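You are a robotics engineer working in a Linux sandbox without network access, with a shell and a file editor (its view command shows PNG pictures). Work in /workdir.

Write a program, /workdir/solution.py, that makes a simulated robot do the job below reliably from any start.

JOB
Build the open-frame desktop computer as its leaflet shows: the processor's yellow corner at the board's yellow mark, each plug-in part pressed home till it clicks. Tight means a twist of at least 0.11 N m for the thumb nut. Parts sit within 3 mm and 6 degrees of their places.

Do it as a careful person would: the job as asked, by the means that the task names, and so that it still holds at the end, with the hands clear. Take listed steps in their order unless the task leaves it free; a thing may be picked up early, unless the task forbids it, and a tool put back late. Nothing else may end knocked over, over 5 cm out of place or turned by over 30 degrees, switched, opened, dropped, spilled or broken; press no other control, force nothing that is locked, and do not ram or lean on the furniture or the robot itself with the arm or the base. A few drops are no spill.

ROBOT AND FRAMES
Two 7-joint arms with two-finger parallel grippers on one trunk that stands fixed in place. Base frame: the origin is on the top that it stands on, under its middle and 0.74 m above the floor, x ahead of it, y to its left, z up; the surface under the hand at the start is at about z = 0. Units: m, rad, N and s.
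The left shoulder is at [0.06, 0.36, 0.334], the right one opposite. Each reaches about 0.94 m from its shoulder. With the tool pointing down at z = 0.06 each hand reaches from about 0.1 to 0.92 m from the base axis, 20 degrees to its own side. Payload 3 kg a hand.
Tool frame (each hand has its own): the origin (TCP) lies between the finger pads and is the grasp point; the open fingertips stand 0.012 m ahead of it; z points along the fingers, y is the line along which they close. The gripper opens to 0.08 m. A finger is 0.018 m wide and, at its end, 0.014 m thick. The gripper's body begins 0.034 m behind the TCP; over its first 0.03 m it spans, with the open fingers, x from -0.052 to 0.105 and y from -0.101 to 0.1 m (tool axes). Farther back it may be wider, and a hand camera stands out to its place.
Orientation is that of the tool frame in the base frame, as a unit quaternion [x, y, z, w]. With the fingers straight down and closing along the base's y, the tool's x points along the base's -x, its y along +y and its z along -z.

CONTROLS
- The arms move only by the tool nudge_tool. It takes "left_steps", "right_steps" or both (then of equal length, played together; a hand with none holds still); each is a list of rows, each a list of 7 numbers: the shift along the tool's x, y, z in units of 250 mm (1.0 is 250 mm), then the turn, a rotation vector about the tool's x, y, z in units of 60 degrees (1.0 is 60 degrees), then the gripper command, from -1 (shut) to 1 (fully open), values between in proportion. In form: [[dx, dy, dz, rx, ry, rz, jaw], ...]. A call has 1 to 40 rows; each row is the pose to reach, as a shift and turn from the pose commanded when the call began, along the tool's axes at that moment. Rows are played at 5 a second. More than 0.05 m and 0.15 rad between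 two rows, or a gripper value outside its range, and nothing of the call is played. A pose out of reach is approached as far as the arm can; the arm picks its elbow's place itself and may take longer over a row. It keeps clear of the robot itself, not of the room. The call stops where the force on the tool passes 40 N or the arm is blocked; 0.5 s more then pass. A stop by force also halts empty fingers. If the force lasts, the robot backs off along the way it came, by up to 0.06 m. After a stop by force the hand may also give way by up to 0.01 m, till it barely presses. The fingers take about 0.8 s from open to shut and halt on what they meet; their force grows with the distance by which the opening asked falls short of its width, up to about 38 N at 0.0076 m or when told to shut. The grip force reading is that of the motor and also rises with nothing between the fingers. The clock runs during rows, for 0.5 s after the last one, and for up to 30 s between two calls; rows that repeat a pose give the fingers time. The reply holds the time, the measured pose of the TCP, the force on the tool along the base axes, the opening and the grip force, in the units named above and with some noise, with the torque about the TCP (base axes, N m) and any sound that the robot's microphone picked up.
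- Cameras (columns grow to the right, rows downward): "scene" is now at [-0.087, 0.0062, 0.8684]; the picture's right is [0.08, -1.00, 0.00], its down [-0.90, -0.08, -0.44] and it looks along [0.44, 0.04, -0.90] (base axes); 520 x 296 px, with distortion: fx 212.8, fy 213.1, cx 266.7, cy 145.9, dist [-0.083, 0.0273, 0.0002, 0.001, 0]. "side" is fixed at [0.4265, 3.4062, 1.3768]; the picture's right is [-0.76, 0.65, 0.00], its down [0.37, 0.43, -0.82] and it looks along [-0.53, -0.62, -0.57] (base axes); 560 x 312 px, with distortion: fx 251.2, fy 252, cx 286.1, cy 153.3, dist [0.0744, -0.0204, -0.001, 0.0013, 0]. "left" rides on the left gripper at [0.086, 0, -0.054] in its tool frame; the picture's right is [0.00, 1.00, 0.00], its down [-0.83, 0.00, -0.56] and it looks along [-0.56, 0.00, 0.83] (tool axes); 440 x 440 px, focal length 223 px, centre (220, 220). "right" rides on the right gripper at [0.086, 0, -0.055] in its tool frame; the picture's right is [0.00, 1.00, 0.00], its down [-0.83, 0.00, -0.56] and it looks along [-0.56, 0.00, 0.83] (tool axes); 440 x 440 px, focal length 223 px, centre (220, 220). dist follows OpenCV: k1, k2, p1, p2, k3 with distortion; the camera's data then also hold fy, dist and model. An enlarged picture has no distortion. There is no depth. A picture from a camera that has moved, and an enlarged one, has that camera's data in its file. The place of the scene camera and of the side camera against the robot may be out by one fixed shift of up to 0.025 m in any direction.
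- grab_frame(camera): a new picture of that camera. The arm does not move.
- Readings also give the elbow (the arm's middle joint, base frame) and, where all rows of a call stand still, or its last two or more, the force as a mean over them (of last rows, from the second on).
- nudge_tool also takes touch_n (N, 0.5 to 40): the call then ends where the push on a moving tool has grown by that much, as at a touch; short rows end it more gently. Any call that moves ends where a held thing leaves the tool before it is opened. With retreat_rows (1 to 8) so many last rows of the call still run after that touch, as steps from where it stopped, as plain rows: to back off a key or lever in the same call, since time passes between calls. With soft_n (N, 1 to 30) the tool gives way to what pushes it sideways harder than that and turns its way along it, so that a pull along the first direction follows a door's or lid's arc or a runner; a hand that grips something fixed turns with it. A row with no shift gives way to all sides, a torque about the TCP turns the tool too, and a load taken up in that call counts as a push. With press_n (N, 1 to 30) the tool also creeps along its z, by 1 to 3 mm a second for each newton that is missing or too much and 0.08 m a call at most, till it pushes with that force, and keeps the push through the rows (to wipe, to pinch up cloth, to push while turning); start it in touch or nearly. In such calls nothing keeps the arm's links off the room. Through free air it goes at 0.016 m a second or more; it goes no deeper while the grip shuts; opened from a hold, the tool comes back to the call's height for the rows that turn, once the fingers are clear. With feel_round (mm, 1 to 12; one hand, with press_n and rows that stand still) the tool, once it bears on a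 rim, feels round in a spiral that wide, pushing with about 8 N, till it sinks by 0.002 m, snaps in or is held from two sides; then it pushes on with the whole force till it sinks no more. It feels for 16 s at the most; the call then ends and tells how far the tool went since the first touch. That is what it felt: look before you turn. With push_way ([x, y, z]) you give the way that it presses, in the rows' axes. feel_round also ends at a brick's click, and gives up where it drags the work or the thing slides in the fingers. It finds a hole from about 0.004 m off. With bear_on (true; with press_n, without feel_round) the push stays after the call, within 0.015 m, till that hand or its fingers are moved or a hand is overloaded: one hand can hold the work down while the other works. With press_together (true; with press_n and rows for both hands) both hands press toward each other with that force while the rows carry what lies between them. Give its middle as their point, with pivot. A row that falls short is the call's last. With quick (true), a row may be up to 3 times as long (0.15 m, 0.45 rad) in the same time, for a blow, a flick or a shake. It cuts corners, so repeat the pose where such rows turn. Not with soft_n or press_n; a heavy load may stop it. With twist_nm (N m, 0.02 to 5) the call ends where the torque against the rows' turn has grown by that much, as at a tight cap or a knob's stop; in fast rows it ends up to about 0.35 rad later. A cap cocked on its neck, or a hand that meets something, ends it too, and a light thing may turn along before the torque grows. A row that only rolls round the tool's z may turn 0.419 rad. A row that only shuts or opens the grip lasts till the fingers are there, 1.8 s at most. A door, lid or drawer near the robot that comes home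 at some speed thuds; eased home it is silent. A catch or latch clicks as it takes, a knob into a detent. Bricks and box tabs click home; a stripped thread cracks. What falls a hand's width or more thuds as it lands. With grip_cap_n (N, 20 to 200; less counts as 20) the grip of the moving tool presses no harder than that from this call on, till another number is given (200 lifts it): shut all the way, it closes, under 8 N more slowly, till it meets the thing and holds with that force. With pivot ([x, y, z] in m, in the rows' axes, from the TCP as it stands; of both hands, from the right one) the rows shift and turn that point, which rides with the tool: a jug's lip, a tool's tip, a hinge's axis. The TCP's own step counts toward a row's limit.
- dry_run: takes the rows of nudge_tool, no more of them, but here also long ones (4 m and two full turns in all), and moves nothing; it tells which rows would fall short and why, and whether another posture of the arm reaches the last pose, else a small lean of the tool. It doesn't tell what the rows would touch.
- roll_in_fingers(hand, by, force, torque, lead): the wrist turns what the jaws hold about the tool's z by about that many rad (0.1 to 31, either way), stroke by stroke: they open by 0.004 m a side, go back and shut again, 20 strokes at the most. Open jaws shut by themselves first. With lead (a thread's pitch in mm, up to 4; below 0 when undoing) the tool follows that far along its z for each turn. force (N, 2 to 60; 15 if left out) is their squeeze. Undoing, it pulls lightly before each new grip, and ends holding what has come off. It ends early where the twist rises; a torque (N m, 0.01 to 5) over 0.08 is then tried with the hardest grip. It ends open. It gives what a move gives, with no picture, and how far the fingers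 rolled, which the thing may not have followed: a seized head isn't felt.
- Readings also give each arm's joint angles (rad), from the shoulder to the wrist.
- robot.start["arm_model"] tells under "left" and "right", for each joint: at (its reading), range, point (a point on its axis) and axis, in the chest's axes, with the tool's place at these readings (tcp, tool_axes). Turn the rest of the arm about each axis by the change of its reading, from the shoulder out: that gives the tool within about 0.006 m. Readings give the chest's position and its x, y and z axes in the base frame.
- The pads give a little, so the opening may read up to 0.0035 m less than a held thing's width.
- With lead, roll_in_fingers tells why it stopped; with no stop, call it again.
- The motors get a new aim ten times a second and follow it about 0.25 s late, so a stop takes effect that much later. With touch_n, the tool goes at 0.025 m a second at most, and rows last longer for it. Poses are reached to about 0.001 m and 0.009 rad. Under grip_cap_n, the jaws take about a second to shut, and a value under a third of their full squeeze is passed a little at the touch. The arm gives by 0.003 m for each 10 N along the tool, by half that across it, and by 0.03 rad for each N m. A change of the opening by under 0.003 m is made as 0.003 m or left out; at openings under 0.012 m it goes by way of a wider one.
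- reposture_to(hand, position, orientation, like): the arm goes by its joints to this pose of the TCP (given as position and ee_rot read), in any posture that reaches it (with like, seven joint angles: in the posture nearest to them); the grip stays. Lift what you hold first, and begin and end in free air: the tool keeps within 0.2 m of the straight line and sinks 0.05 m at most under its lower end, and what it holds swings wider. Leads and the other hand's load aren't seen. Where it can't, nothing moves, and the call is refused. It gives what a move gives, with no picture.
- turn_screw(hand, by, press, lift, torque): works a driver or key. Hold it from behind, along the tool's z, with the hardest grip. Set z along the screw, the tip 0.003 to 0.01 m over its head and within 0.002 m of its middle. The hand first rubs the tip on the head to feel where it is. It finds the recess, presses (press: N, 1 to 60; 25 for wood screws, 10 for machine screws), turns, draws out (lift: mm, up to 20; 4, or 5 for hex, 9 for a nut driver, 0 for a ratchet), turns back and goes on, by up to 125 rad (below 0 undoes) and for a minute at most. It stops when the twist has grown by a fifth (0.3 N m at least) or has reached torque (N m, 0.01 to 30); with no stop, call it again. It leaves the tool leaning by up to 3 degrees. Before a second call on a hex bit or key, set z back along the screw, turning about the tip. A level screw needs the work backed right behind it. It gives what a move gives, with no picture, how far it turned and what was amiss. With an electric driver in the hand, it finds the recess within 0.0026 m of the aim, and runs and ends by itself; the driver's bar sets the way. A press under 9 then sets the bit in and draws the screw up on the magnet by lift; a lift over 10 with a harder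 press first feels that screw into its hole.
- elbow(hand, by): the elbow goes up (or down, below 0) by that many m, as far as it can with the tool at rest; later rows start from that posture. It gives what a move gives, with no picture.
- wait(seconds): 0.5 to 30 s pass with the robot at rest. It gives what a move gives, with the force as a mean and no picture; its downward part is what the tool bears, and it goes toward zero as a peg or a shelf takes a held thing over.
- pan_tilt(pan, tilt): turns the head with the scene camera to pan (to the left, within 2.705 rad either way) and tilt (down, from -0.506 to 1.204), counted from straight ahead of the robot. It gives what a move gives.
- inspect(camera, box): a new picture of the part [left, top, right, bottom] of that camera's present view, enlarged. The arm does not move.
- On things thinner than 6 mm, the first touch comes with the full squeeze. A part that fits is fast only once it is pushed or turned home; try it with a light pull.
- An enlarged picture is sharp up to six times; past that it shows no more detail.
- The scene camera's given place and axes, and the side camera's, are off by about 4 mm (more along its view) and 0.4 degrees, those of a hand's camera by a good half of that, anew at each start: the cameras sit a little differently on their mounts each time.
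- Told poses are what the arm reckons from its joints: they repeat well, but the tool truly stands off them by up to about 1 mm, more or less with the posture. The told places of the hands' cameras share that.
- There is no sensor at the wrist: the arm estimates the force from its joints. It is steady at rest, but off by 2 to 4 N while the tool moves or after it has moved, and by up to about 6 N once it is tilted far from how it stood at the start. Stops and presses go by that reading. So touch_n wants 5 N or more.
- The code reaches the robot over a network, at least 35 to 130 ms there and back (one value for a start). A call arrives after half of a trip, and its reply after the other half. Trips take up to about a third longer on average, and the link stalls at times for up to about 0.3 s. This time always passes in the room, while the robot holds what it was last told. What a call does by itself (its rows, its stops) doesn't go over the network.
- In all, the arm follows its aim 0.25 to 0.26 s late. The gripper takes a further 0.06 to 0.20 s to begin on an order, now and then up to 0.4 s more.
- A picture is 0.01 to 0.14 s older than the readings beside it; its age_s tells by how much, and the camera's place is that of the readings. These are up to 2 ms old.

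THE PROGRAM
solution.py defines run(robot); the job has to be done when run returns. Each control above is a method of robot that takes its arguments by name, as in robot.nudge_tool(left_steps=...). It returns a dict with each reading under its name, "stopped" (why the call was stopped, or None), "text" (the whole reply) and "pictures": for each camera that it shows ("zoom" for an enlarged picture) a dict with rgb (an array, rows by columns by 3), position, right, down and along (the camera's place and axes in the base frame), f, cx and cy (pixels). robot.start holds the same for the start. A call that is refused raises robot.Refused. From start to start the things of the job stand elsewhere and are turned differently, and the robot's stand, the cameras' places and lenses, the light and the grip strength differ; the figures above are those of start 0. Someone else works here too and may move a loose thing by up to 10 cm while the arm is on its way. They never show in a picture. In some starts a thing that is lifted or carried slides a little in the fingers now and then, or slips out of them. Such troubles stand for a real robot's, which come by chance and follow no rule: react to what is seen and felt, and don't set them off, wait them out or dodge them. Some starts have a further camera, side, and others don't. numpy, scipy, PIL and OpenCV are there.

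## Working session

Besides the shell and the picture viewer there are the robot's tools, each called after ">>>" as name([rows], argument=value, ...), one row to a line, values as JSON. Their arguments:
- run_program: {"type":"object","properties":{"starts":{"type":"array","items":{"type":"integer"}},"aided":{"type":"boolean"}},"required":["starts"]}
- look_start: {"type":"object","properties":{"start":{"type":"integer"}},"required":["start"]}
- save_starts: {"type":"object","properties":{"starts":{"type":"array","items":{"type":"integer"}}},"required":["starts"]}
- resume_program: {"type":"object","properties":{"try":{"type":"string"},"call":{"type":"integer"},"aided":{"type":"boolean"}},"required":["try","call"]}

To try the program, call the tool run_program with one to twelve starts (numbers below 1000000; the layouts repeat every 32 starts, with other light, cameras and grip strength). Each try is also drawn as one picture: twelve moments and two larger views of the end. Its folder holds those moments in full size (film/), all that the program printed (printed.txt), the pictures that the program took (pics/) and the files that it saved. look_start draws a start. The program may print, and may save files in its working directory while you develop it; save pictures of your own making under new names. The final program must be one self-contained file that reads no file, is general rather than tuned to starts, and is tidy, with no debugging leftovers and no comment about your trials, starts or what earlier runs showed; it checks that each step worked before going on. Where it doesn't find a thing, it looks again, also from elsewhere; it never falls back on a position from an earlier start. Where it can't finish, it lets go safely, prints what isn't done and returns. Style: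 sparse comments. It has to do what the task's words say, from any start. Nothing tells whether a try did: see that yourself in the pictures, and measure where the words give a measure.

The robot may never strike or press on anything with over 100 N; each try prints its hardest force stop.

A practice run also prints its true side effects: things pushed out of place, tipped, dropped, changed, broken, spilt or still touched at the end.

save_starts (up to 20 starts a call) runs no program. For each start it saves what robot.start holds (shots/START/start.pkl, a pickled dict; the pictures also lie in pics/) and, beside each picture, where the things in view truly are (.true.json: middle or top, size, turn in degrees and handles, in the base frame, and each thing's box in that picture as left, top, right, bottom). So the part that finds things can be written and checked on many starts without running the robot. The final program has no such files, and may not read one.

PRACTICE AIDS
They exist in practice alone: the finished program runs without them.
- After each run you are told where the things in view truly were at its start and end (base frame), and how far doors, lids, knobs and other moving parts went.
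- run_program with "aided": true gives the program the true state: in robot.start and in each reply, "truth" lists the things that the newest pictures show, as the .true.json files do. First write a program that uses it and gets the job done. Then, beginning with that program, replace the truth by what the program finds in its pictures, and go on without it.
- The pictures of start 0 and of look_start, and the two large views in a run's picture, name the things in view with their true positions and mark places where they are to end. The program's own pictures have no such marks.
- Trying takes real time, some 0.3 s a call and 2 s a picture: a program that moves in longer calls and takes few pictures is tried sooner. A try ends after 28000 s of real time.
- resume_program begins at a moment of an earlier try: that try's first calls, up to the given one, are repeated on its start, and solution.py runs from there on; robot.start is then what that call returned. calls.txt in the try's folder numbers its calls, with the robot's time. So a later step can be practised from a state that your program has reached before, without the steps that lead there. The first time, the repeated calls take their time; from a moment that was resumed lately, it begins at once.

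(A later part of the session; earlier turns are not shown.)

```bash
cd /workdir && sed -n '/^class View/,/^def /p' dev/p0_base.py dev/p1_fit.py | head -80; cat dev/p2_find.py; sed -n 1,32p dev/dev.py; sed -n '/^class Spy/,$p' dev/dev.py | head -40
```

```text
class View:
    """A picture with its camera's pose T, and the (shape, pose) pairs known to stand in it."""

    def __init__(self, picture, T, others=()):
        self.rgb = np.ascontiguousarray(picture['rgb'], np.uint8)
        self.f, self.c = picture['f'], np.array([picture['cx'], picture['cy']]) - 0.5
        self.T, self.others, self.moving, self.close = T, list(others), {}, False
        self.size = np.array(self.rgb.shape[1::-1])
        self.blurred = {}

    def tones(self, blur):
        if blur not in self.blurred:
            self.blurred[blur] = features(cv2.GaussianBlur(self.rgb.astype(np.float32), (0, 0), blur))
        return self.blurred[blur]

    def project(self, P):
        Q = apply(inv(self.T), P)
        return Q[..., :2] / np.maximum(Q[..., 2:], 1.0) * self.f + self.c

    def rays(self, uv):
        xy = (np.asarray(uv, float) - self.c) / self.f
        return unit(np.concatenate([xy, np.ones_like(xy[..., :1])], -1) @ self.T[:3, :3].T)

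    def on_level(self, uv, z):
        rays = self.rays(uv)
        return self.T[:3, 3] + rays * ((z - self.T[2, 3]) / np.minimum(rays[..., 2:], -1e-3))

    def inside(self, uv, margin=2.0):
        return ((uv >= margin) & (uv <= self.size - 1 - margin)).all(-1)

    def sample(self, uv, blur=0.8):
        flat = uv.reshape(-1, 2).astype(np.float32)
        grid = np.vstack([flat, np.zeros((256 - len(flat) % 256, 2), np.float32)]).reshape(-1, 256, 2)
        out = cv2.remap(self.tones(blur), grid, None, cv2.INTER_LINEAR, borderMode=cv2.BORDER_REPLICATE)
        return out.reshape(-1, 3)[:len(flat)].reshape(*uv.shape[:-1], 3)

    def cast(self, uv, things):
        rays = self.rays(uv)
        far, paint = np.full(len(rays), np.inf), np.zeros(len(rays), int)
        normal, which = np.zeros((len(rays), 3)), np.full(len(rays), -1)
        for i, (shape, T) in enumerate(things):
            d, p, n = shape.cast(apply(inv(T), self.T[:3, 3]), rays @ T[:3, :3])
            hit = d < far
            far[hit], paint[hit], normal[hit], which[hit] = d[hit], p[hit], n[hit] @ T[:3, :3].T, i
        return far, paint, normal, which


class Outline:
    """The edges that a shape at pose T shows in a view, with the change of tone expected across each."""

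    def __init__(self, shape, T, view, ground='any', most=900):
        s = shape.samples
        sight = apply(inv(T), view.T[:3, 3]) - s[:, :3]
        a, b = (s[:, 6:9] * sight).sum(1) > 0, (s[:, 9:12] * sight).sum(1) > 0
        keep = ((a != b) | (a & b & (s[:, 12] > 0))) & view.inside(view.project(apply(T, s[:, :3])), 4)
        s = s[keep]
        if len(s) > most:
            s = s[np.random.default_rng(0).choice(len(s), most, replace=False)]
        P = apply(T, s[:, :3])
        uv = view.project(P)
        along = view.project(apply(T, s[:, :3] + s[:, 3:6])) - uv
        across = unit(along) @ np.array([[0.0, 1.0], [-1.0, 0.0]])
        far = norm(P - view.T[:3, 3], axis=1)
        aside = np.maximum(0.8, 0.15 * view.f / far)[:, None] * across
        things = [(shape, T)] + view.others
        (d1, p1, n1, w1), (d2, p2, n2, w2) = (view.cast(uv + k * aside, things) for k in (-1, 1))
        slack = 1.0 + 4 * far / view.f
        own = ((w1 == 0) & (d1 < far + 3 * slack)) | ((w2 == 0) & (d2 < far + 3 * slack))
        seen = own & (view.cast(uv, things)[0] > far - 0.6) & (np.minimum(d1, d2) > far - 3 * slack)
        p1, p2 = (np.where(w < 0, PAINTS.index(ground), p) for p, w in ((p1, w1), (p2, w2)))
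        flush = (p1 == p2) & ((n1 * n2).sum(1) > 0.9)
        keep = seen & ~flush & (norm(along, axis=1) > 0.3 * view.f / far)
        change = (TONES[p2] - TONES[p1]) * (KNOWN[p1] & KNOWN[p2])[:, None]
        change[:, 0] *= (PALE[p1] | PALE[p2]) & (np.abs(change[:, 0]) > 0.7)
        self.view, self.points, self.uv, self.across = view, s[keep, :3], uv[keep], across[keep]
        self.change = (unit(change) * (norm(change, axis=1) > 0.3)[:, None])[keep]
        self.glare = ((p2 == GOLD) * 1.0 - (p1 == GOLD))[keep, None]
        self.weight = (s[:, 13] * np.where(p1 == p2, 0.35, 1.0))[keep]
        if view.close and keep.any():
            evened = self.weight / ((self.across @ self.across.T) ** 8 @ self.weight + 6) ** 0.7
# ---------------------------------------------------------------- finding parts in a picture

def paint_distance(tones, paint):
    """Squared distance from a paint, which may look paler or stronger, and darker or brighter, than it is."""
    hue, grey = TONES[paint, 1:] - TONES[TABLE, 1:], tones[..., 1:3] - TONES[TABLE, 1:]
    strong = norm(hue)
    share = np.clip(grey @ hue / (strong ** 2 + 1e-6), 0.5, 1.3)
    off = norm(grey - share[..., None] * hue, axis=-1) / (0.1 + 0.12 * strong)
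    glare = (tones[..., 0] > 5.25) & (paint == GOLD)
    return np.minimum(np.where(glare, 1.0, 9.0),
                      off ** 2 + ((tones[..., 0] - TONES[paint, 0]) / (0.3 + 0.45 * min(strong, 1.0))) ** 2)


def likeness(tones, paint, under):
    """From -1 to 1: is this tone rather the paint, or what would be seen there without it?"""
    if paint == FINS:
        return np.clip(np.minimum(2 * np.log(tones[..., 3] / 1.7), 3 - 0.5 * paint_distance(tones, paint)), -1, 1)
    other = np.zeros(tones.shape[:-1])
    for p in np.unique(under):
        other = np.where(under == p, paint_distance(tones, p), other)
    return np.clip((np.minimum(other, 6.0) - paint_distance(tones, paint)) / 4, -1, 1)


class Sight:
    """A view with the light taken out, judged by the things known to be in it."""

    def __init__(self, view):
        self.view = view
        u, v = np.meshgrid(*(np.arange(2, n, 5.0) for n in view.size))
        uv = np.stack([u, v], -1)
        far, paint, _, which = view.cast(uv.reshape(-1, 2), view.others)
        self.far, self.under = far.reshape(u.shape), np.where(which < 0, TABLE, paint).reshape(u.shape)
        light = view.sample(uv, 1.5) - TONES[self.under]
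        self.light = np.stack([median_filter(light[..., k], 27, mode='mirror') for k in range(3)], -1)
        cast = np.median(light[..., 1:], (0, 1))
        self.light[..., 1:] = self.light[..., 1:].clip(cast - 0.15, cast + 0.15)
        rough = cv2.GaussianBlur(np.abs(view.tones(0.6)[..., 0] - view.tones(2.0)[..., 0]), (0, 0), 2.0)[2::5, 2::5]
        self.rough = (rough + 1e-3) / (percentile_filter(rough, 20, 27, mode='mirror') + 2e-3)

    def cell(self, uv):
        j, i = np.moveaxis(np.clip(np.round((uv - 2) / 5).astype(int), 0, np.array(self.under.shape[::-1]) - 1), -1, 0)
        return i, j

    def at(self, uv):
        i, j = self.cell(uv)
        return np.concatenate([self.view.sample(uv) - self.light[i, j], self.rough[i, j, None]], -1), self.under[i, j]

    def painted(self, shape, T):
        """How well the faces of the shape at pose T show their paints, and what share of it is in sight."""
        corners = self.view.project(apply(T, shape.points))
        uv = np.random.default_rng(0).uniform(corners.min(0), corners.max(0), (900, 2))
        whole = (self.view.cast(uv, [(shape, T)])[3] == 0).sum()
        uv = uv[self.view.inside(uv)]
        _, paint, normal, which = self.view.cast(uv, [(shape, T)] + self.view.others)
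        tones, under = self.at(uv)
        weight = (which == 0) * (0.3 + np.maximum(normal[:, 2], 0))
        total, count = 0.0, 1e-6
        for p in np.unique(paint[(which == 0) & TELLING[paint]]):
            w = weight * (paint == p)
            total += w @ likeness(tones, p, under) / np.sqrt(w.sum())
            count += np.sqrt(w.sum())
        return total / count, (which == 0).sum() / (whole + 1)


class TopView:
    """A picture redrawn as a map of the bench, on which outlines are looked for."""
    LEVEL = 10.0

    def __init__(self, sight, grain, bounds):
        self.sight, self.grain, view = sight, grain, sight.view
        corners = view.on_level(np.array([(0, 0), (0, 1), (1, 0), (1, 1)]) * view.size, self.LEVEL)[:, :2]
        self.origin = np.maximum(corners.min(0), bounds[0])
        counts = np.maximum((np.minimum(corners.max(0), bounds[1]) - self.origin) // grain, 4).astype(int)
        x, y = np.meshgrid(*(np.arange(2 * n) * grain / 2 for n in counts), indexing='ij')
        uv = view.project(np.stack([x + self.origin[0], y + self.origin[1], 0 * x + self.LEVEL], -1))
        self.seen = view.inside(uv)[::2, ::2]
        self.tones, self.under = sight.at(uv[::2, ::2])
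        dx, dy = np.gradient(cv2.GaussianBlur(view.sample(uv), (0, 0), 0.7), axis=(0, 1))
        ways = np.arange(8, dtype=np.float32) * np.pi / 8
        steps = [soft(2 * norm(dx * np.cos(a) + dy * np.sin(a), axis=-1)) for a in ways]
        self.layers = {k: self.seen * cv2.dilate(steps[k] - 0.6 * steps[k - 4], np.ones((3, 3)))[::2, ::2]
                       for k in range(8)}

    def layer(self, key):
        if key not in self.layers:
            self.layers[key] = (self.seen * likeness(self.tones, PAINTS.index(key), self.under)).astype(np.float32)
        return self.layers[key]

    def matches(self, part, rest, most):
        """The best few poses of the part as it lies that way up, each with a score."""
        T, points, angles, paints, weights = stencil(part, rest)
        eye = self.sight.view.T[:3, 3]
        flat = points[:, :2] * ((eye[2] - self.LEVEL) / (eye[2] - points[:, 2:])) / self.grain
        pad = int(norm(flat, axis=1).max()) + 2
        layers = {key: np.pad(self.layer(key), pad) for key in [*range(8), *set(paints)]}
        span = 360 / max(1, part.turns) if abs(rest[2, 2]) > 0.9 else 360
        count = 1 if part.turns == 0 and abs(rest[2, 2]) > 0.9 else int(np.clip(pad * 2.6, 24, 90) * span / 360)
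        (n, m), scores = self.seen.shape, []
        for yaw in np.arange(count) * span / count:
            keys = np.round((angles + yaw) / 22.5).astype(int) % 8
            total = np.zeros((n, m), np.float32)
            cells = np.round(flat @ pose(rz=yaw)[:2, :2].T).astype(int) + pad
            for (i, j), key, w in zip(cells, [*keys, *paints], weights):
                total += w * layers[key][i:i + n, j:j + m]
            scores.append(total)
        best, turn = np.max(scores, 0), np.argmax(scores, 0)
        tops = np.argwhere((best >= cv2.dilate(best, np.ones((7, 7)))) & self.seen)
        found = []
        for i, j in sorted(tops, key=lambda ij: -best[ij[0], ij[1]])[:most]:
            spot = np.r_[self.origin + self.grain * np.array([i, j]), self.LEVEL]
            spot = eye + (spot - eye) * (eye[2] - np.median(points[:, 2])) / (eye[2] - self.LEVEL)
            found.append((best[i, j], pose(spot[0], spot[1], rz=turn[i, j] * span / count) @ T))
        return found


def level_under(point, things):
    down = np.array([[0.0, 0.0, -1.0]])
    drops = [shape.cast(apply(inv(T), (point[0], point[1], 900)), down @ T[:3, :3])[0][0] for shape, T in things]
    return 900 - min(drops + [900])


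def spot(top, part, rests):
    """Places where the part seems to lie in one of these ways, as (score, pose)."""
    sight, view, found = top.sight, top.sight.view, []
    for rest in rests:
        for match, T in top.matches(part, rest, 4 if part.turns else 8):
            middle, eye = apply(T, part.shape.middle), view.T[:3, 3]
            level = level_under(middle, view.others)
            if match < 0.42 or level > 16:
                continue
            T = shifted(T, *((eye - middle) * level / (eye[2] - middle[2])))
            spin = 5 if part.turns or abs(rest[2, 2]) < 0.9 else 0
            fit = refine(part.shape, T, [view], (3, 3, 2, 1, 1, spin), 'table', pose(*apply(T, part.shape.middle)),
                         top.grain * np.array([1.5, 1.0, 0.7, 0.6]))
            paints, share = sight.painted(part.shape, fit.T)
            if share > 0.45:
                middle, height = apply(fit.T, part.shape.middle), apply(T, part.shape.middle)[2]
                middle = eye + (middle - eye) * (eye[2] - height) / (eye[2] - middle[2])
                T = pose(*middle, rz=yaw_of(fit.T @ inv(T))) @ pose(*-apply(T, part.shape.middle)) @ T
                found.append((0.5 * match + (0.4 * fit.score + 0.15 * paints) * share, T))
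    return sorted(found, key=lambda pair: -pair[0])


def laid(part, rest):
    points = apply(rest, part.shape.points)
    low, high = points.min(0), points.max(0)
    return shifted(rest, -(low[0] + high[0]) / 2, -(low[1] + high[1]) / 2, -low[2])


def stencil(part, rest):
    """Edge points with their directions and face points with their paints, as seen from straight above."""
    T, rng = laid(part, rest), np.random.default_rng(1)
    f = 200 * 2000 / part.radius
    view = View(dict(rgb=np.zeros((440, 440, 3)), f=f, cx=220, cy=220), pose(0.1, 0.1, 2000, rx=180))
    outline = Outline(part.shape, T, view, 'table', 3000)
    edges = np.searchsorted(np.cumsum(outline.weight), (np.arange(56) + 0.5) / 56 * outline.weight.sum())
    uv = rng.uniform(20, 420, (3000, 2))
    far, paint, _, which = view.cast(uv, [(part.shape, T)])
    faces = []
    for p in np.unique(paint[(which == 0) & TELLING[paint]]):
        ids = np.flatnonzero((paint == p) & (which == 0))
        faces += list(ids[:round(0.4 * np.sqrt(len(ids)))])
    points = np.vstack([apply(T, outline.points[edges]), view.T[:3, 3] + view.rays(uv[faces]) * far[faces, None]])
    angles = np.degrees(np.arctan2(-outline.across[edges, 1], outline.across[edges, 0]))
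    weights = np.r_[np.full(56, 1 / 56), np.full(len(faces), 0.5 / max(1, len(faces)))].astype(np.float32)
    return T, points, angles, [PAINTS[p] for p in paint[faces]], weights


import pickle, time, traceback, json, base64, warnings
warnings.filterwarnings('ignore', 'Gimbal')
np.set_printoptions(suppress=True, precision=2, linewidth=200)
LOG = open('log.txt', 'w')
PARTS = {k: v for k, v in globals().items() if isinstance(v, Part)}
def log(*a):
    print(*[round(float(x), 2) if isinstance(x, (float, np.floating)) else ','.join('%.1f' % v for v in x) if isinstance(x, np.ndarray) and x.ndim == 1 else x for x in a], file=LOG, flush=True)
def tilt_of(T): return np.degrees(np.arccos(np.clip(T[2, 2], -1, 1)))
def wrap(angle, period=360.0): return (angle + period / 2) % period - period / 2
def show(T):
    return np.r_[T[:3, 3], Rotation.from_matrix(T[:3, :3]).as_euler('xyz', degrees=True)]
class Spy:
    def __init__(s, robot):
        s.r = robot; s.start = robot.start; s.Refused = robot.Refused; s.n = 0; s.full = open('full.txt', 'w'); s.t = 0; s.t0 = time.time()
    def __getattr__(s, name):
        def f(**kw):
            s.n += 1
            brief = {k: (np.round(v[-1], 3).tolist(), len(v)) if k.endswith('_steps') else v for k, v in kw.items()}
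            try: r = getattr(s.r, name)(**kw)
            except s.Refused as e:
                log('#%d' % s.n, name, 'REFUSED', e); print('#%d' % s.n, name, brief, 'REFUSED', e, file=s.full, flush=True); raise
            print('#%d' % s.n, name, brief, '\n' + r['text'], file=s.full, flush=True)
            s.t = r.get('t', s.t)
            if name == 'inspect' or name == 'wait' and 'heard' not in r['text'] and not r['stopped']: pass
            else:
                extra = [l for l in r['text'].split('\n') if l and not l.startswith(('t:', 'left_', 'right_', 'chest', 'head pan', 'left joints allow', 'right joints allow', 'stops so far'))]
                side = kw.get('hand') or ('left' if 'left_steps' in kw else 'right')
                opts = {k: v for k, v in kw.items() if not k.endswith('_steps') and k not in ('hand', 'position', 'orientation', 'like')}
                if (extra or set(opts) - {'touch_n', 'pan', 'tilt'} or r['stopped']) and side + '_position' in r:
                    log('#%d' % s.n, name, opts, 'z %.1f F' % (1000 * r[side + '_position'][2]), np.array(r[side + '_contact_force']), 'Mz', r[side + '_moment'][2], 'w %.1f' % (1000 * r[side + '_grip_width']), ' | '.join(extra).replace('the force on the tool changed by as much as was asked', 'TOUCH').replace("; the commanded pose now lies on the row's line, as far along as the tool got", ' (on line)'))
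            return r
        return f
class Spy:
    def __init__(s, robot):
        s.r = robot; s.start = robot.start; s.Refused = robot.Refused; s.n = 0; s.full = open('full.txt', 'w'); s.t = 0; s.t0 = time.time()
    def __getattr__(s, name):
        def f(**kw):
            s.n += 1
            brief = {k: (np.round(v[-1], 3).tolist(), len(v)) if k.endswith('_steps') else v for k, v in kw.items()}
            try: r = getattr(s.r, name)(**kw)
            except s.Refused as e:
                log('#%d' % s.n, name, 'REFUSED', e); print('#%d' % s.n, name, brief, 'REFUSED', e, file=s.full, flush=True); raise
            print('#%d' % s.n, name, brief, '\n' + r['text'], file=s.full, flush=True)
            s.t = r.get('t', s.t)
            if name == 'inspect' or name == 'wait' and 'heard' not in r['text'] and not r['stopped']: pass
            else:
                extra = [l for l in r['text'].split('\n') if l and not l.startswith(('t:', 'left_', 'right_', 'chest', 'head pan', 'left joints allow', 'right joints allow', 'stops so far'))]
                side = kw.get('hand') or ('left' if 'left_steps' in kw else 'right')
                opts = {k: v for k, v in kw.items() if not k.endswith('_steps') and k not in ('hand', 'position', 'orientation', 'like')}
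                if (extra or set(opts) - {'touch_n', 'pan', 'tilt'} or r['stopped']) and side + '_position' in r:
                    log('#%d' % s.n, name, opts, 'z %.1f F' % (1000 * r[side + '_position'][2]), np.array(r[side + '_contact_force']), 'Mz', r[side + '_moment'][2], 'w %.1f' % (1000 * r[side + '_grip_width']), ' | '.join(extra).replace('the force on the tool changed by as much as was asked', 'TOUCH').replace("; the commanded pose now lies on the row's line, as far along as the tool got", ' (on line)'))
            return r
        return f
def checkpoint(job, label, *_):
    import io, sys, types
    def plain(o, memo):
        if isinstance(o, Spy): return ('@', 'robot')
        if isinstance(o, Part): return ('@', [k for k, v in PARTS.items() if v is o][0])
        if type(o).__name__ in ('Thing', 'Arm', 'Bench', 'Job', 'Chain', 'Seat', 'Grip'):
            if id(o) not in memo:
                memo[id(o)] = None; memo[id(o)] = (type(o).__name__, {k: plain(v, memo) for k, v in o.__dict__.items()})
            return ('#', id(o))
        if isinstance(o, list): return [plain(x, memo) for x in o]
        if isinstance(o, tuple): return ('()', [plain(x, memo) for x in o])
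        if isinstance(o, dict): return ('{}', [(plain(k, memo), plain(v, memo)) for k, v in o.items()])
        if isinstance(o, View): return None
        return o
    memo = {}; root = plain(job, memo)
    pickle.dump((job.robot.n, root, memo), open('ck_%s.pk' % label, 'wb'))
    log('== checkpoint', label, 'call', job.robot.n, 't', job.robot.t, 'real %.0f' % (time.time() - job.robot.t0))
def restore(data, robot):
    n, root, memo = pickle.loads(data); made = {k: object.__new__(globals()[c]) for k, (c, _) in memo.items()}
```

```bash
cd /workdir; wc -l dev/p*.py; cat dev/p5_bench.py
```

```text
    82 dev/p0_base.py
   325 dev/p1_fit.py
   168 dev/p2_find.py
   146 dev/p2_parts.py
   161 dev/p2_stray.py
   210 dev/p3_arm.py
   290 dev/p4_hand.py
   280 dev/p5_bench.py
   337 dev/p6_grip.py
   849 dev/p7_job.py
    16 dev/plot.py
  2864 total
# ---------------------------------------------------------------- what is where

# How many there are of each loose part, and the score with which one usually shows.
LOOSE = {CARD: (1, 0.8), FAN: (1, 0.9), DRIVE: (1, 1.0), PAD: (1, 1.1), PROCESSOR: (1, 1.05), SINK: (1, 0.95),
         BUTTON: (1, 0.8), NUT: (4, 1.15), SPACER: (4, 1.15)}


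class Thing:
    """A part at a pose; it rides with the thing or arm that it is `on`. Once it is home, `fitted` is its seat."""

    def __init__(self, part, T, on=None):
        self.part, self.local, self.on = part, T, on
        self.fitted, self.doubtful, self.origin = None, False, T

    @property
    def T(self):
        return self.local if self.on is None else self.on.T @ self.local

    @property
    def middle(self):
        return apply(self.T, self.part.shape.middle)

    @property
    def points(self):
        return apply(self.T, self.part.shape.points)

    def put(self, T, on):
        self.local, self.on = rigid(T if on is None else inv(on.T) @ T), on


class Bench:
    def __init__(self, robot):
        self.robot, self.things, self.room, self.clicks, self.sweeps = robot, [], [], 0, 0
        self.refused, self.barren = [], []  # tool poses that came to nothing; places where a part only seemed to be
        self.arms = [Arm(robot, side, self) for side in ('left', 'right')]
        self.arms[0].other, self.arms[1].other = self.arms[::-1]
        self.bounds = np.array([(-120.0, -760.0), (760.0, 760.0)])
        self.frame = self.board = self.holder = self.popped = None
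        self.footing = self.add(FOOTING, pose())

    def add(self, part, T, on=None):
        self.things.append(Thing(part, T, on))
        return self.things[-1]

    def all(self, part):
        return [thing for thing in self.things if thing.part is part]

    def standing(self, *but):
        return [(thing.part.shape, thing.T) for thing in self.things
                if thing not in but and not isinstance(thing.on, Arm)]

    def walls(self):
        return [(Shape([box(*np.outer(half, (-1, 1)).ravel(), 'any')], 1e4), T) for T, half in self.room]

    def boxes(self):
        return [(T @ pose(*shape.middle), shape.half) for shape, T in self.standing()
                if shape not in (LEAFLET.shape, FOOTING.shape)]

    def dress(self, views, *but):
        """Tells the views what stands in them, leaving out what is to be looked for."""
        for view in views:
            moving = [pair for key, pair in view.moving.items() if key not in but]
            view.others = self.standing(*but, *view.moving) + moving
        return views

    def laden(self, base, views, loose=False):
        """The shape of a thing with the fitted, or also the loose, parts on it. The views then leave these out."""
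        riders = [thing for thing in self.things if thing.on is base and (thing.fitted or loose)]
        self.dress(views, base, *riders)
        return Shape(base.part.shape.solids + [s.moved(t.local) for t in riders for s in t.part.shape.solids], 1.5)

    def use(self, arm):
        if not arm.other.held:
            arm.other.park()

    # ---- the first look round

    def head_view(self, frame):
        picture = self.robot.inspect(camera='scene', box=frame)['pictures']['zoom']
        return View(picture, camera_pose(picture))

    def overview(self):
        """The head camera gives the walls and the three big things."""
        self.room = [(pose(1200, 0, 0), np.array([560, 2000, 2000])), (pose(0, -1020, 0), np.array([2000, 500, 2000]))]
        for arm in self.arms:
            arm.calibrate()
        for pan, tilt in (0, 1.05), (0.12, 0.95), (-0.12, 1.15):
            self.robot.pan_tilt(pan=pan, tilt=tilt)
            close, wide = self.head_view([105, 70, 415, 246]), self.head_view([40, 0, 480, 250])
            found = {part: self.big_thing(part, close) for part in (FRAME, BOARD, STOCKED)}
            leaflet = search(LEAFLET.shape, [pose(540, 0, 0, rz=-90)], [wide], grid((160, 260, 0), 6),
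                             (8, 8, 15, 0.5, 0.5, 1), 'any', 6)
            log('overview', [(p.name, round(s, 2), show(T)) for p, (s, T) in found.items()], leaflet.score, show(leaflet.T))  #dbg
            if min(score for score, _ in found.values()) > 0.35 and leaflet.score > 0.45:
                break
        else:
            raise Trouble('the frame, the board, the card holder or the leaflet was not found')
        wide.others = [(LEAFLET.shape, leaflet.T)]
        mat = search(MAT.shape, [shifted(leaflet.T, 180)], [wide], grid((60, 60, 0), 6),
                     (8, 8, 15, 0.1, 0.1, 0.5), 'any', 6)
        self.frame, self.board = self.add(FRAME, found[FRAME][1]), self.add(BOARD, found[BOARD][1])
        self.holder = self.add(HOLDER, found[STOCKED][1])
        for part, T in IN_HOLDER:
            self.add(part, T, self.holder)
        self.leaflet = self.add(LEAFLET, pose(*leaflet.T[:2, 3], rz=-90))
        self.mat = pose(*mat.T[:2, 3])
        self.furnish()

    def big_thing(self, part, view):
        sight = Sight(view)
        T = TopView(sight, 5, self.bounds).matches(part, pose(), 1)[0][1]
        T[2, 3] = BOARD_ON_STAND if part is BOARD else 0
        fits = [refine(part.shape, T @ pose(rz=turn), [view], (8, 8, 0.1, 0.1, 0.1, 3), 'table', reach=(6, 4, 3, 2))
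                for turn in (0, 90, 180, 270)]
        return max(((fit.score + 0.5 * sight.painted(part.shape, fit.T)[0], fit.T) for fit in fits),
                   key=lambda pair: pair[0])

    def furnish(self):
        """The walls stand behind the leaflet and along the mat's right edge; the bench's far left is taken."""
        foot, y = self.leaflet.T[0, 3], self.mat[1, 3]
        self.room = [(pose(foot + 675, 0, 0), np.array([500, 2000, 2000])),
                     (pose(0, y - 1122, 0), np.array([2000, 500, 2000])),
                     (pose(0, y + 1120, 0), np.array([2000, 500, 200])),
                     (pose(*self.leaflet.T[:2, 3], ry=27) @ pose(60, 0, 148), np.array([62, 212, 152]))]
        self.bounds = np.array([(-60, y - 630), (foot + 180, y + 610)])

    def shift_all(self, x, y):
        for thing in self.frame, self.board, self.holder, self.leaflet:
            thing.put(shifted(thing.T, x, y), None)
        self.mat = shifted(self.mat, x, y)
        self.furnish()

    def sweep(self):
        """Pictures from above that cover the bench, each time from other places."""
        (x0, y0), (x1, y1) = self.bounds
        views, phase, self.sweeps = [], self.sweeps, self.sweeps + 1
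        for arm in self.arms:
            self.use(arm)
            side = np.sign(arm.home[1, 3])
            rows = [y for y in np.linspace(y0 + 150, y1 - 150, 5 + phase % 2) if y * side > 0]
            for k, y in enumerate(sorted(rows, key=abs)):
                for x in np.linspace(x0 + 170, x1 - 230, 2 + phase % 2)[::1 if k % 2 else -1]:
                    for pull in 0.4, 0.6, 0.8:
                        eye = (x + pull * (340 - x), y + pull * (250 * side - y), 470 - 40 * (phase % 3))
                        if arm.go(hand_looking(eye, (x, y, 0), 25 * (phase % 3 and (-1) ** phase))):
                            views.append(arm.look(2.0))
                            break
        return views

    def look_down(self, place, height=430.0, span=200.0, turn=0.0, aside=(0, 0)):
        """A picture from above that takes in `span` round the place."""
        stretch = {arm: abs(norm(arm.chain.points[0, :2] - place[:2]) - 400) for arm in self.arms}
        for arm in sorted(self.arms, key=lambda arm: (bool(arm.held), stretch[arm])):
            self.use(arm)
            for pull in 0.1, 0.35, 0.6, 0.85:
                eye = np.r_[(1 - pull) * place[:2] + pull * np.array([340, 0.55 * arm.home[1, 3]]) + aside, height]
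                if arm.go(hand_looking(eye, place, turn)):
                    return [arm.look(np.clip(0.98 * norm(eye - place) / span, 1, 6))]
        return []

    def survey(self):
        views = self.dress(self.look_down(self.frame.middle), self.frame)
        fit = search(FRAME.shape, [self.frame.T], views, grid((39, 39, 0), 3), (5, 5, 0.1, 0.05, 0.05, 2), 'table', 3)
        if fit.score > 0.4:
            self.shift_all(*(fit.T[:2, 3] - self.frame.T[:2, 3]))
        views = self.sweep()
        for thing in self.frame, self.board, self.holder:
            shape = self.laden(thing, views, loose=True)
            fit = search(shape, [thing.T], views, grid((15, 15, 0), 3), (5, 5, 0.1, 0.05, 0.05, 2), 'table', 3)
            log('survey', thing.part.name, round(fit.score, 2), show(fit.T), show(thing.T))  #dbg
            thing.put(fit.T, None)
        self.add(REST, shifted(self.board.T, z=-self.board.T[2, 3]))
        leads = {part: [] for part in LOOSE}
        for phase, share in enumerate((0.82, 0.78, 0.66)):
            if self.missing():
                self.gather(self.sweep() if phase else views, leads, share)
        for _, T in sorted((lead for lead in leads[PAD] if lead[0] > 0.45), key=lambda lead: -lead[0]):
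            if PAD in self.missing() and any(gap(T, cover.T)[0] < 35 for cover in self.all(PROCESSOR)):
                self.add(PAD, T)
                log('found covered block', _, show(T))  #dbg
        for pad, processor in zip(self.all(PAD), self.all(PROCESSOR)):
            if PAD.shape.distance(apply(inv(pad.T), [(*processor.middle[:2], 7)]))[0] < 6:
                processor.put(shifted(processor.T, z=14 - processor.T[2, 3]), None)

    def missing(self):
        return [part for part, (count, _) in LOOSE.items() if len(self.all(part)) < count]

    def gather(self, views, leads, share):
        """Adds the loose parts that show with that share of their usual score, the big ones first."""
        tops = [TopView(Sight(view), 2, self.bounds) for view in self.dress(views)]
        for part in self.missing():
            leads[part] += [lead for top in tops for lead in spot(top, part, part.rests)]
            for score, T in sorted(leads[part], key=lambda lead: -lead[0]):
                middle = apply(T, part.shape.middle)
                if score > share * LOOSE[part][1] and part in self.missing() and self.vacant(part, middle):
                    self.add(part, T)
                    log('found', part.name, round(score, 2), show(T))  #dbg

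    def vacant(self, part, middle):
        for thing in self.things:
            if thing.part.body is not None and thing.part is not BOARD and {thing.part, part} != {PAD, PROCESSOR}:
                above = apply(inv(thing.T), (*middle[:2], thing.middle[2]))
                if (np.abs(above - thing.part.shape.middle) < thing.part.shape.half + 3).all():
                    return False
        return not self.on_leaflet(middle)

    def on_leaflet(self, place):
        return place[0] > self.leaflet.T[0, 3] - 2 and abs(place[1] - self.leaflet.T[1, 3]) < 212

    # ---- looking again

    def look_round(self, place, span):
        height = place[2] + np.clip(1.5 * span, 230, 430)
        asides = [0.4 * height * pose(rz=turn)[:2, 0] for turn in (60, 180, 300)]
        return self.dress([view for aside in asides for view in self.look_down(place, height, span, 0, aside)])

    def likely(self, part, T):
        middle = apply(T, part.shape.middle)
        on_robot = FOOTING.shape.distance(middle[None])[0] < 0.8 * part.shape.half.min() + 8 * (part is BUTTON)
        off_bench = (np.abs(middle[:2] - self.bounds.mean(0)) > np.ptp(self.bounds, axis=0) / 2 + 10).any()
        if off_bench or self.on_leaflet(middle) or on_robot and part in DRAB:
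            return 0.0
        return 0.8 ** (on_robot + sum(norm(middle - place) < 20 for place in self.barren))

    def leads(self, relief, views, part):
        """The few likeliest poses of a missing part: by its outline if it has little colour, and by its paints."""
        found, traces = [], [Trace(view, part) for view in views]
        if part in DRAB or part is PROCESSOR:
            for top in [TopView(Sight(view), 2.5, self.bounds) for view in views]:
                found += [(2 * score - 1, T) for score, T in spot(top, part, ANY_WAY)]
        found += [settle(relief, traces, part, place, part.radius / 2 + 8, 400)[0]
                  for place in traces_on(relief, traces, part)]
        found = [(score * self.likely(part, T) ** 3, T) for score, T in found]
        found.sort(key=lambda lead: -lead[0])
        log('leads', part.name, *[np.r_[10 * score, apply(T, part.shape.middle), tilt_of(T)] for score, T in found[:6]])  #dbg
        return [T for score, T in found if score > max(0.1, 0.4 * found[0][0])]

    def seek(self, part, place=None, hints=()):
        """Looks for a missing part: at the poses `hints`, round the place where it was last, then everywhere."""
        relief, tried, leads = Relief(self.standing(), self.bounds), [], list(hints)
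        for look in range(0 if place is not None else 3, 6):
            if look:
                views = self.look_round(np.r_[place[:2], 20], 50 + 120 * look) if look < 3 else self.dress(self.sweep())
                dump('seek', self.robot, views, part.shape, pose(), pose())  #dbg
                leads = self.leads(relief, views, part)
            middles, count = [apply(T, part.shape.middle) for T in leads], len(tried)
            for middle in middles:
                if len(tried) < count + 3 and all(norm(middle - other) > 15 for _, _, other in tried):
                    views = self.look_round(middle, part.radius + 55)
                    guesses = [T for T, other in zip(leads, middles) if norm(middle - other) < 25][:4]
                    score, T = pin_down(relief, views, part, middle, guesses)
                    tried.append((score and score * self.likely(part, T), T, middle if look else middle + 99))
                    dump('pin', self.robot, views, part.shape, np.array(guesses), tried[-1][1])  #dbg
                    if tried[-1][0] > 0.8:
                        break
            score, T, _ = max(tried, key=lambda option: option[0], default=(0, None, None))
            if score > 0.8 - 0.15 * min(look, 1) - 0.03 * look:
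                log('FOUND', part.name, score, show(T), apply(T, part.shape.middle))  #dbg
                thing = self.add(part, T @ overturned(part) if part.turns == 0 and T[2, 2] < 0 else T)
                thing.doubtful = score < 0.9
                return thing
        raise Trouble(f'the {part.name} was not found')

    def find_base(self, base):
        """Looks for the frame, the board or the holder when it is not where it was; tells how far it has moved."""
        for arm in self.arms:
            arm.park()
        for turn in 0, 50, -50:
            views = self.look_down(base.middle, 430, 260, turn)
            shape = self.laden(base, views, loose=True)
            guesses = [turned(base.T, base.middle, rz=angle) for angle in range(-30, 31, 3)]
            fit = search(shape, guesses, views, grid((112, 112, 0), 4), (5, 5, 0.1, 0, 0, 2), 'table', 4)
            log('find base', fit.score, show(fit.T))  #dbg
            if fit.score > 0.3:
                moved = sum(gap(base.T, fit.T))
                base.put(fit.T, base.on)
                return moved
        raise Trouble(f'the {base.part.name} was not found')
```

```bash
cd /workdir; ls runs | tail -30; for s in 167 172; do echo == $s; grep -n "found\|block" runs/054_start$s/log.txt | head -20; done; free -m; nproc
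```

```text
049_start108
049_start110
049_start111
049_start96
049_start98
050_start104
051_start130
051_start136
051_start140
051_start143
052_start130
052_start136
052_start140
052_start143
053_start129
053_start131
053_start133
053_start135
053_start137
053_start139
053_start141
053_start142
054_start160
054_start161
054_start162
054_start164
054_start167
054_start169
054_start172
054_start174
== 167
9:found graphics card 1.06 418.5,-603.5,17.0,90.0,0.0,-162.1
10:found fan 0.91 478.2,-230.9,0.1,0.0,0.0,0.2
11:found drive 1.06 543.9,-423.9,-0.0,0.0,0.0,6.7
12:found processor 1.01 483.5,-19.6,0.0,0.0,0.0,-4.6
13:found thumb nut 1.19 385.8,375.7,0.0,0.0,0.0,0.0
14:found thumb nut 1.18 468.4,217.1,0.0,0.0,0.0,-0.0
15:found thumb nut 1.18 152.1,-0.5,0.0,0.0,0.0,0.0
16:found spacer 1.18 184.6,293.0,0.0,0.0,0.0,0.0
17:found spacer 1.16 104.9,62.9,0.0,0.0,0.0,-0.0
18:found spacer 1.16 62.9,92.9,0.0,0.0,0.0,-0.0
19:found spacer 1.13 440.1,95.9,0.0,0.0,0.0,-0.0
20:found heat sink 0.98 475.1,-124.3,0.0,0.0,0.0,97.5
21:found thumb nut 1.16 483.7,138.9,0.0,0.0,0.0,-0.0
22:found processor block 0.73 475.2,-37.2,0.0,0.0,0.0,-68.2
23:found power button 0.62 269.9,-375.3,15.9,90.0,0.0,-147.9
46:#188 reposture_to REFUSED it found no way there; nothing moved
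47:#190 reposture_to REFUSED it found no way there; nothing moved
48:#191 reposture_to REFUSED it found no way there; nothing moved
49:#193 reposture_to REFUSED it found no way there; nothing moved
50:#194 reposture_to REFUSED it found no way there; nothing moved
== 172
9:found graphics card 0.83 272.9,-436.5,17.0,90.0,0.0,0.3
10:found fan 0.79 402.3,-112.7,0.1,0.0,0.0,81.2
11:found drive 1.09 499.7,-293.1,-0.0,0.0,0.0,30.6
12:found processor 0.94 411.6,-15.8,0.0,0.0,0.0,5.5
13:found heat sink 0.83 460.4,344.8,0.0,0.0,0.0,58.3
14:found power button 0.8 -2.6,-247.2,7.9,90.0,0.0,140.8
15:found thumb nut 1.18 352.8,372.6,0.0,0.0,0.0,0.0
16:found thumb nut 1.18 276.8,373.7,0.0,0.0,0.0,0.0
17:found thumb nut 1.16 109.6,175.7,0.0,0.0,0.0,-0.0
18:found thumb nut 1.15 458.2,196.9,0.0,0.0,0.0,0.0
19:found spacer 1.17 389.3,212.4,0.0,0.0,0.0,0.0
20:found spacer 1.15 200.0,340.9,0.0,0.0,0.0,-0.0
21:found spacer 1.13 37.5,244.0,0.0,0.0,0.0,-0.0
22:found spacer 1.05 387.5,52.4,0.0,0.0,0.0,-0.0
23:found processor block 0.75 423.5,-0.2,0.0,0.0,0.0,-54.1
33:#158 reposture_to REFUSED it found no way there; nothing moved
37:#160 reposture_to REFUSED it found no way there; nothing moved
               total        used        free      shared  buff/cache   available
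Mem:            3984         414        2814          13        1023        3569
Swap:              0           0           0
2
```

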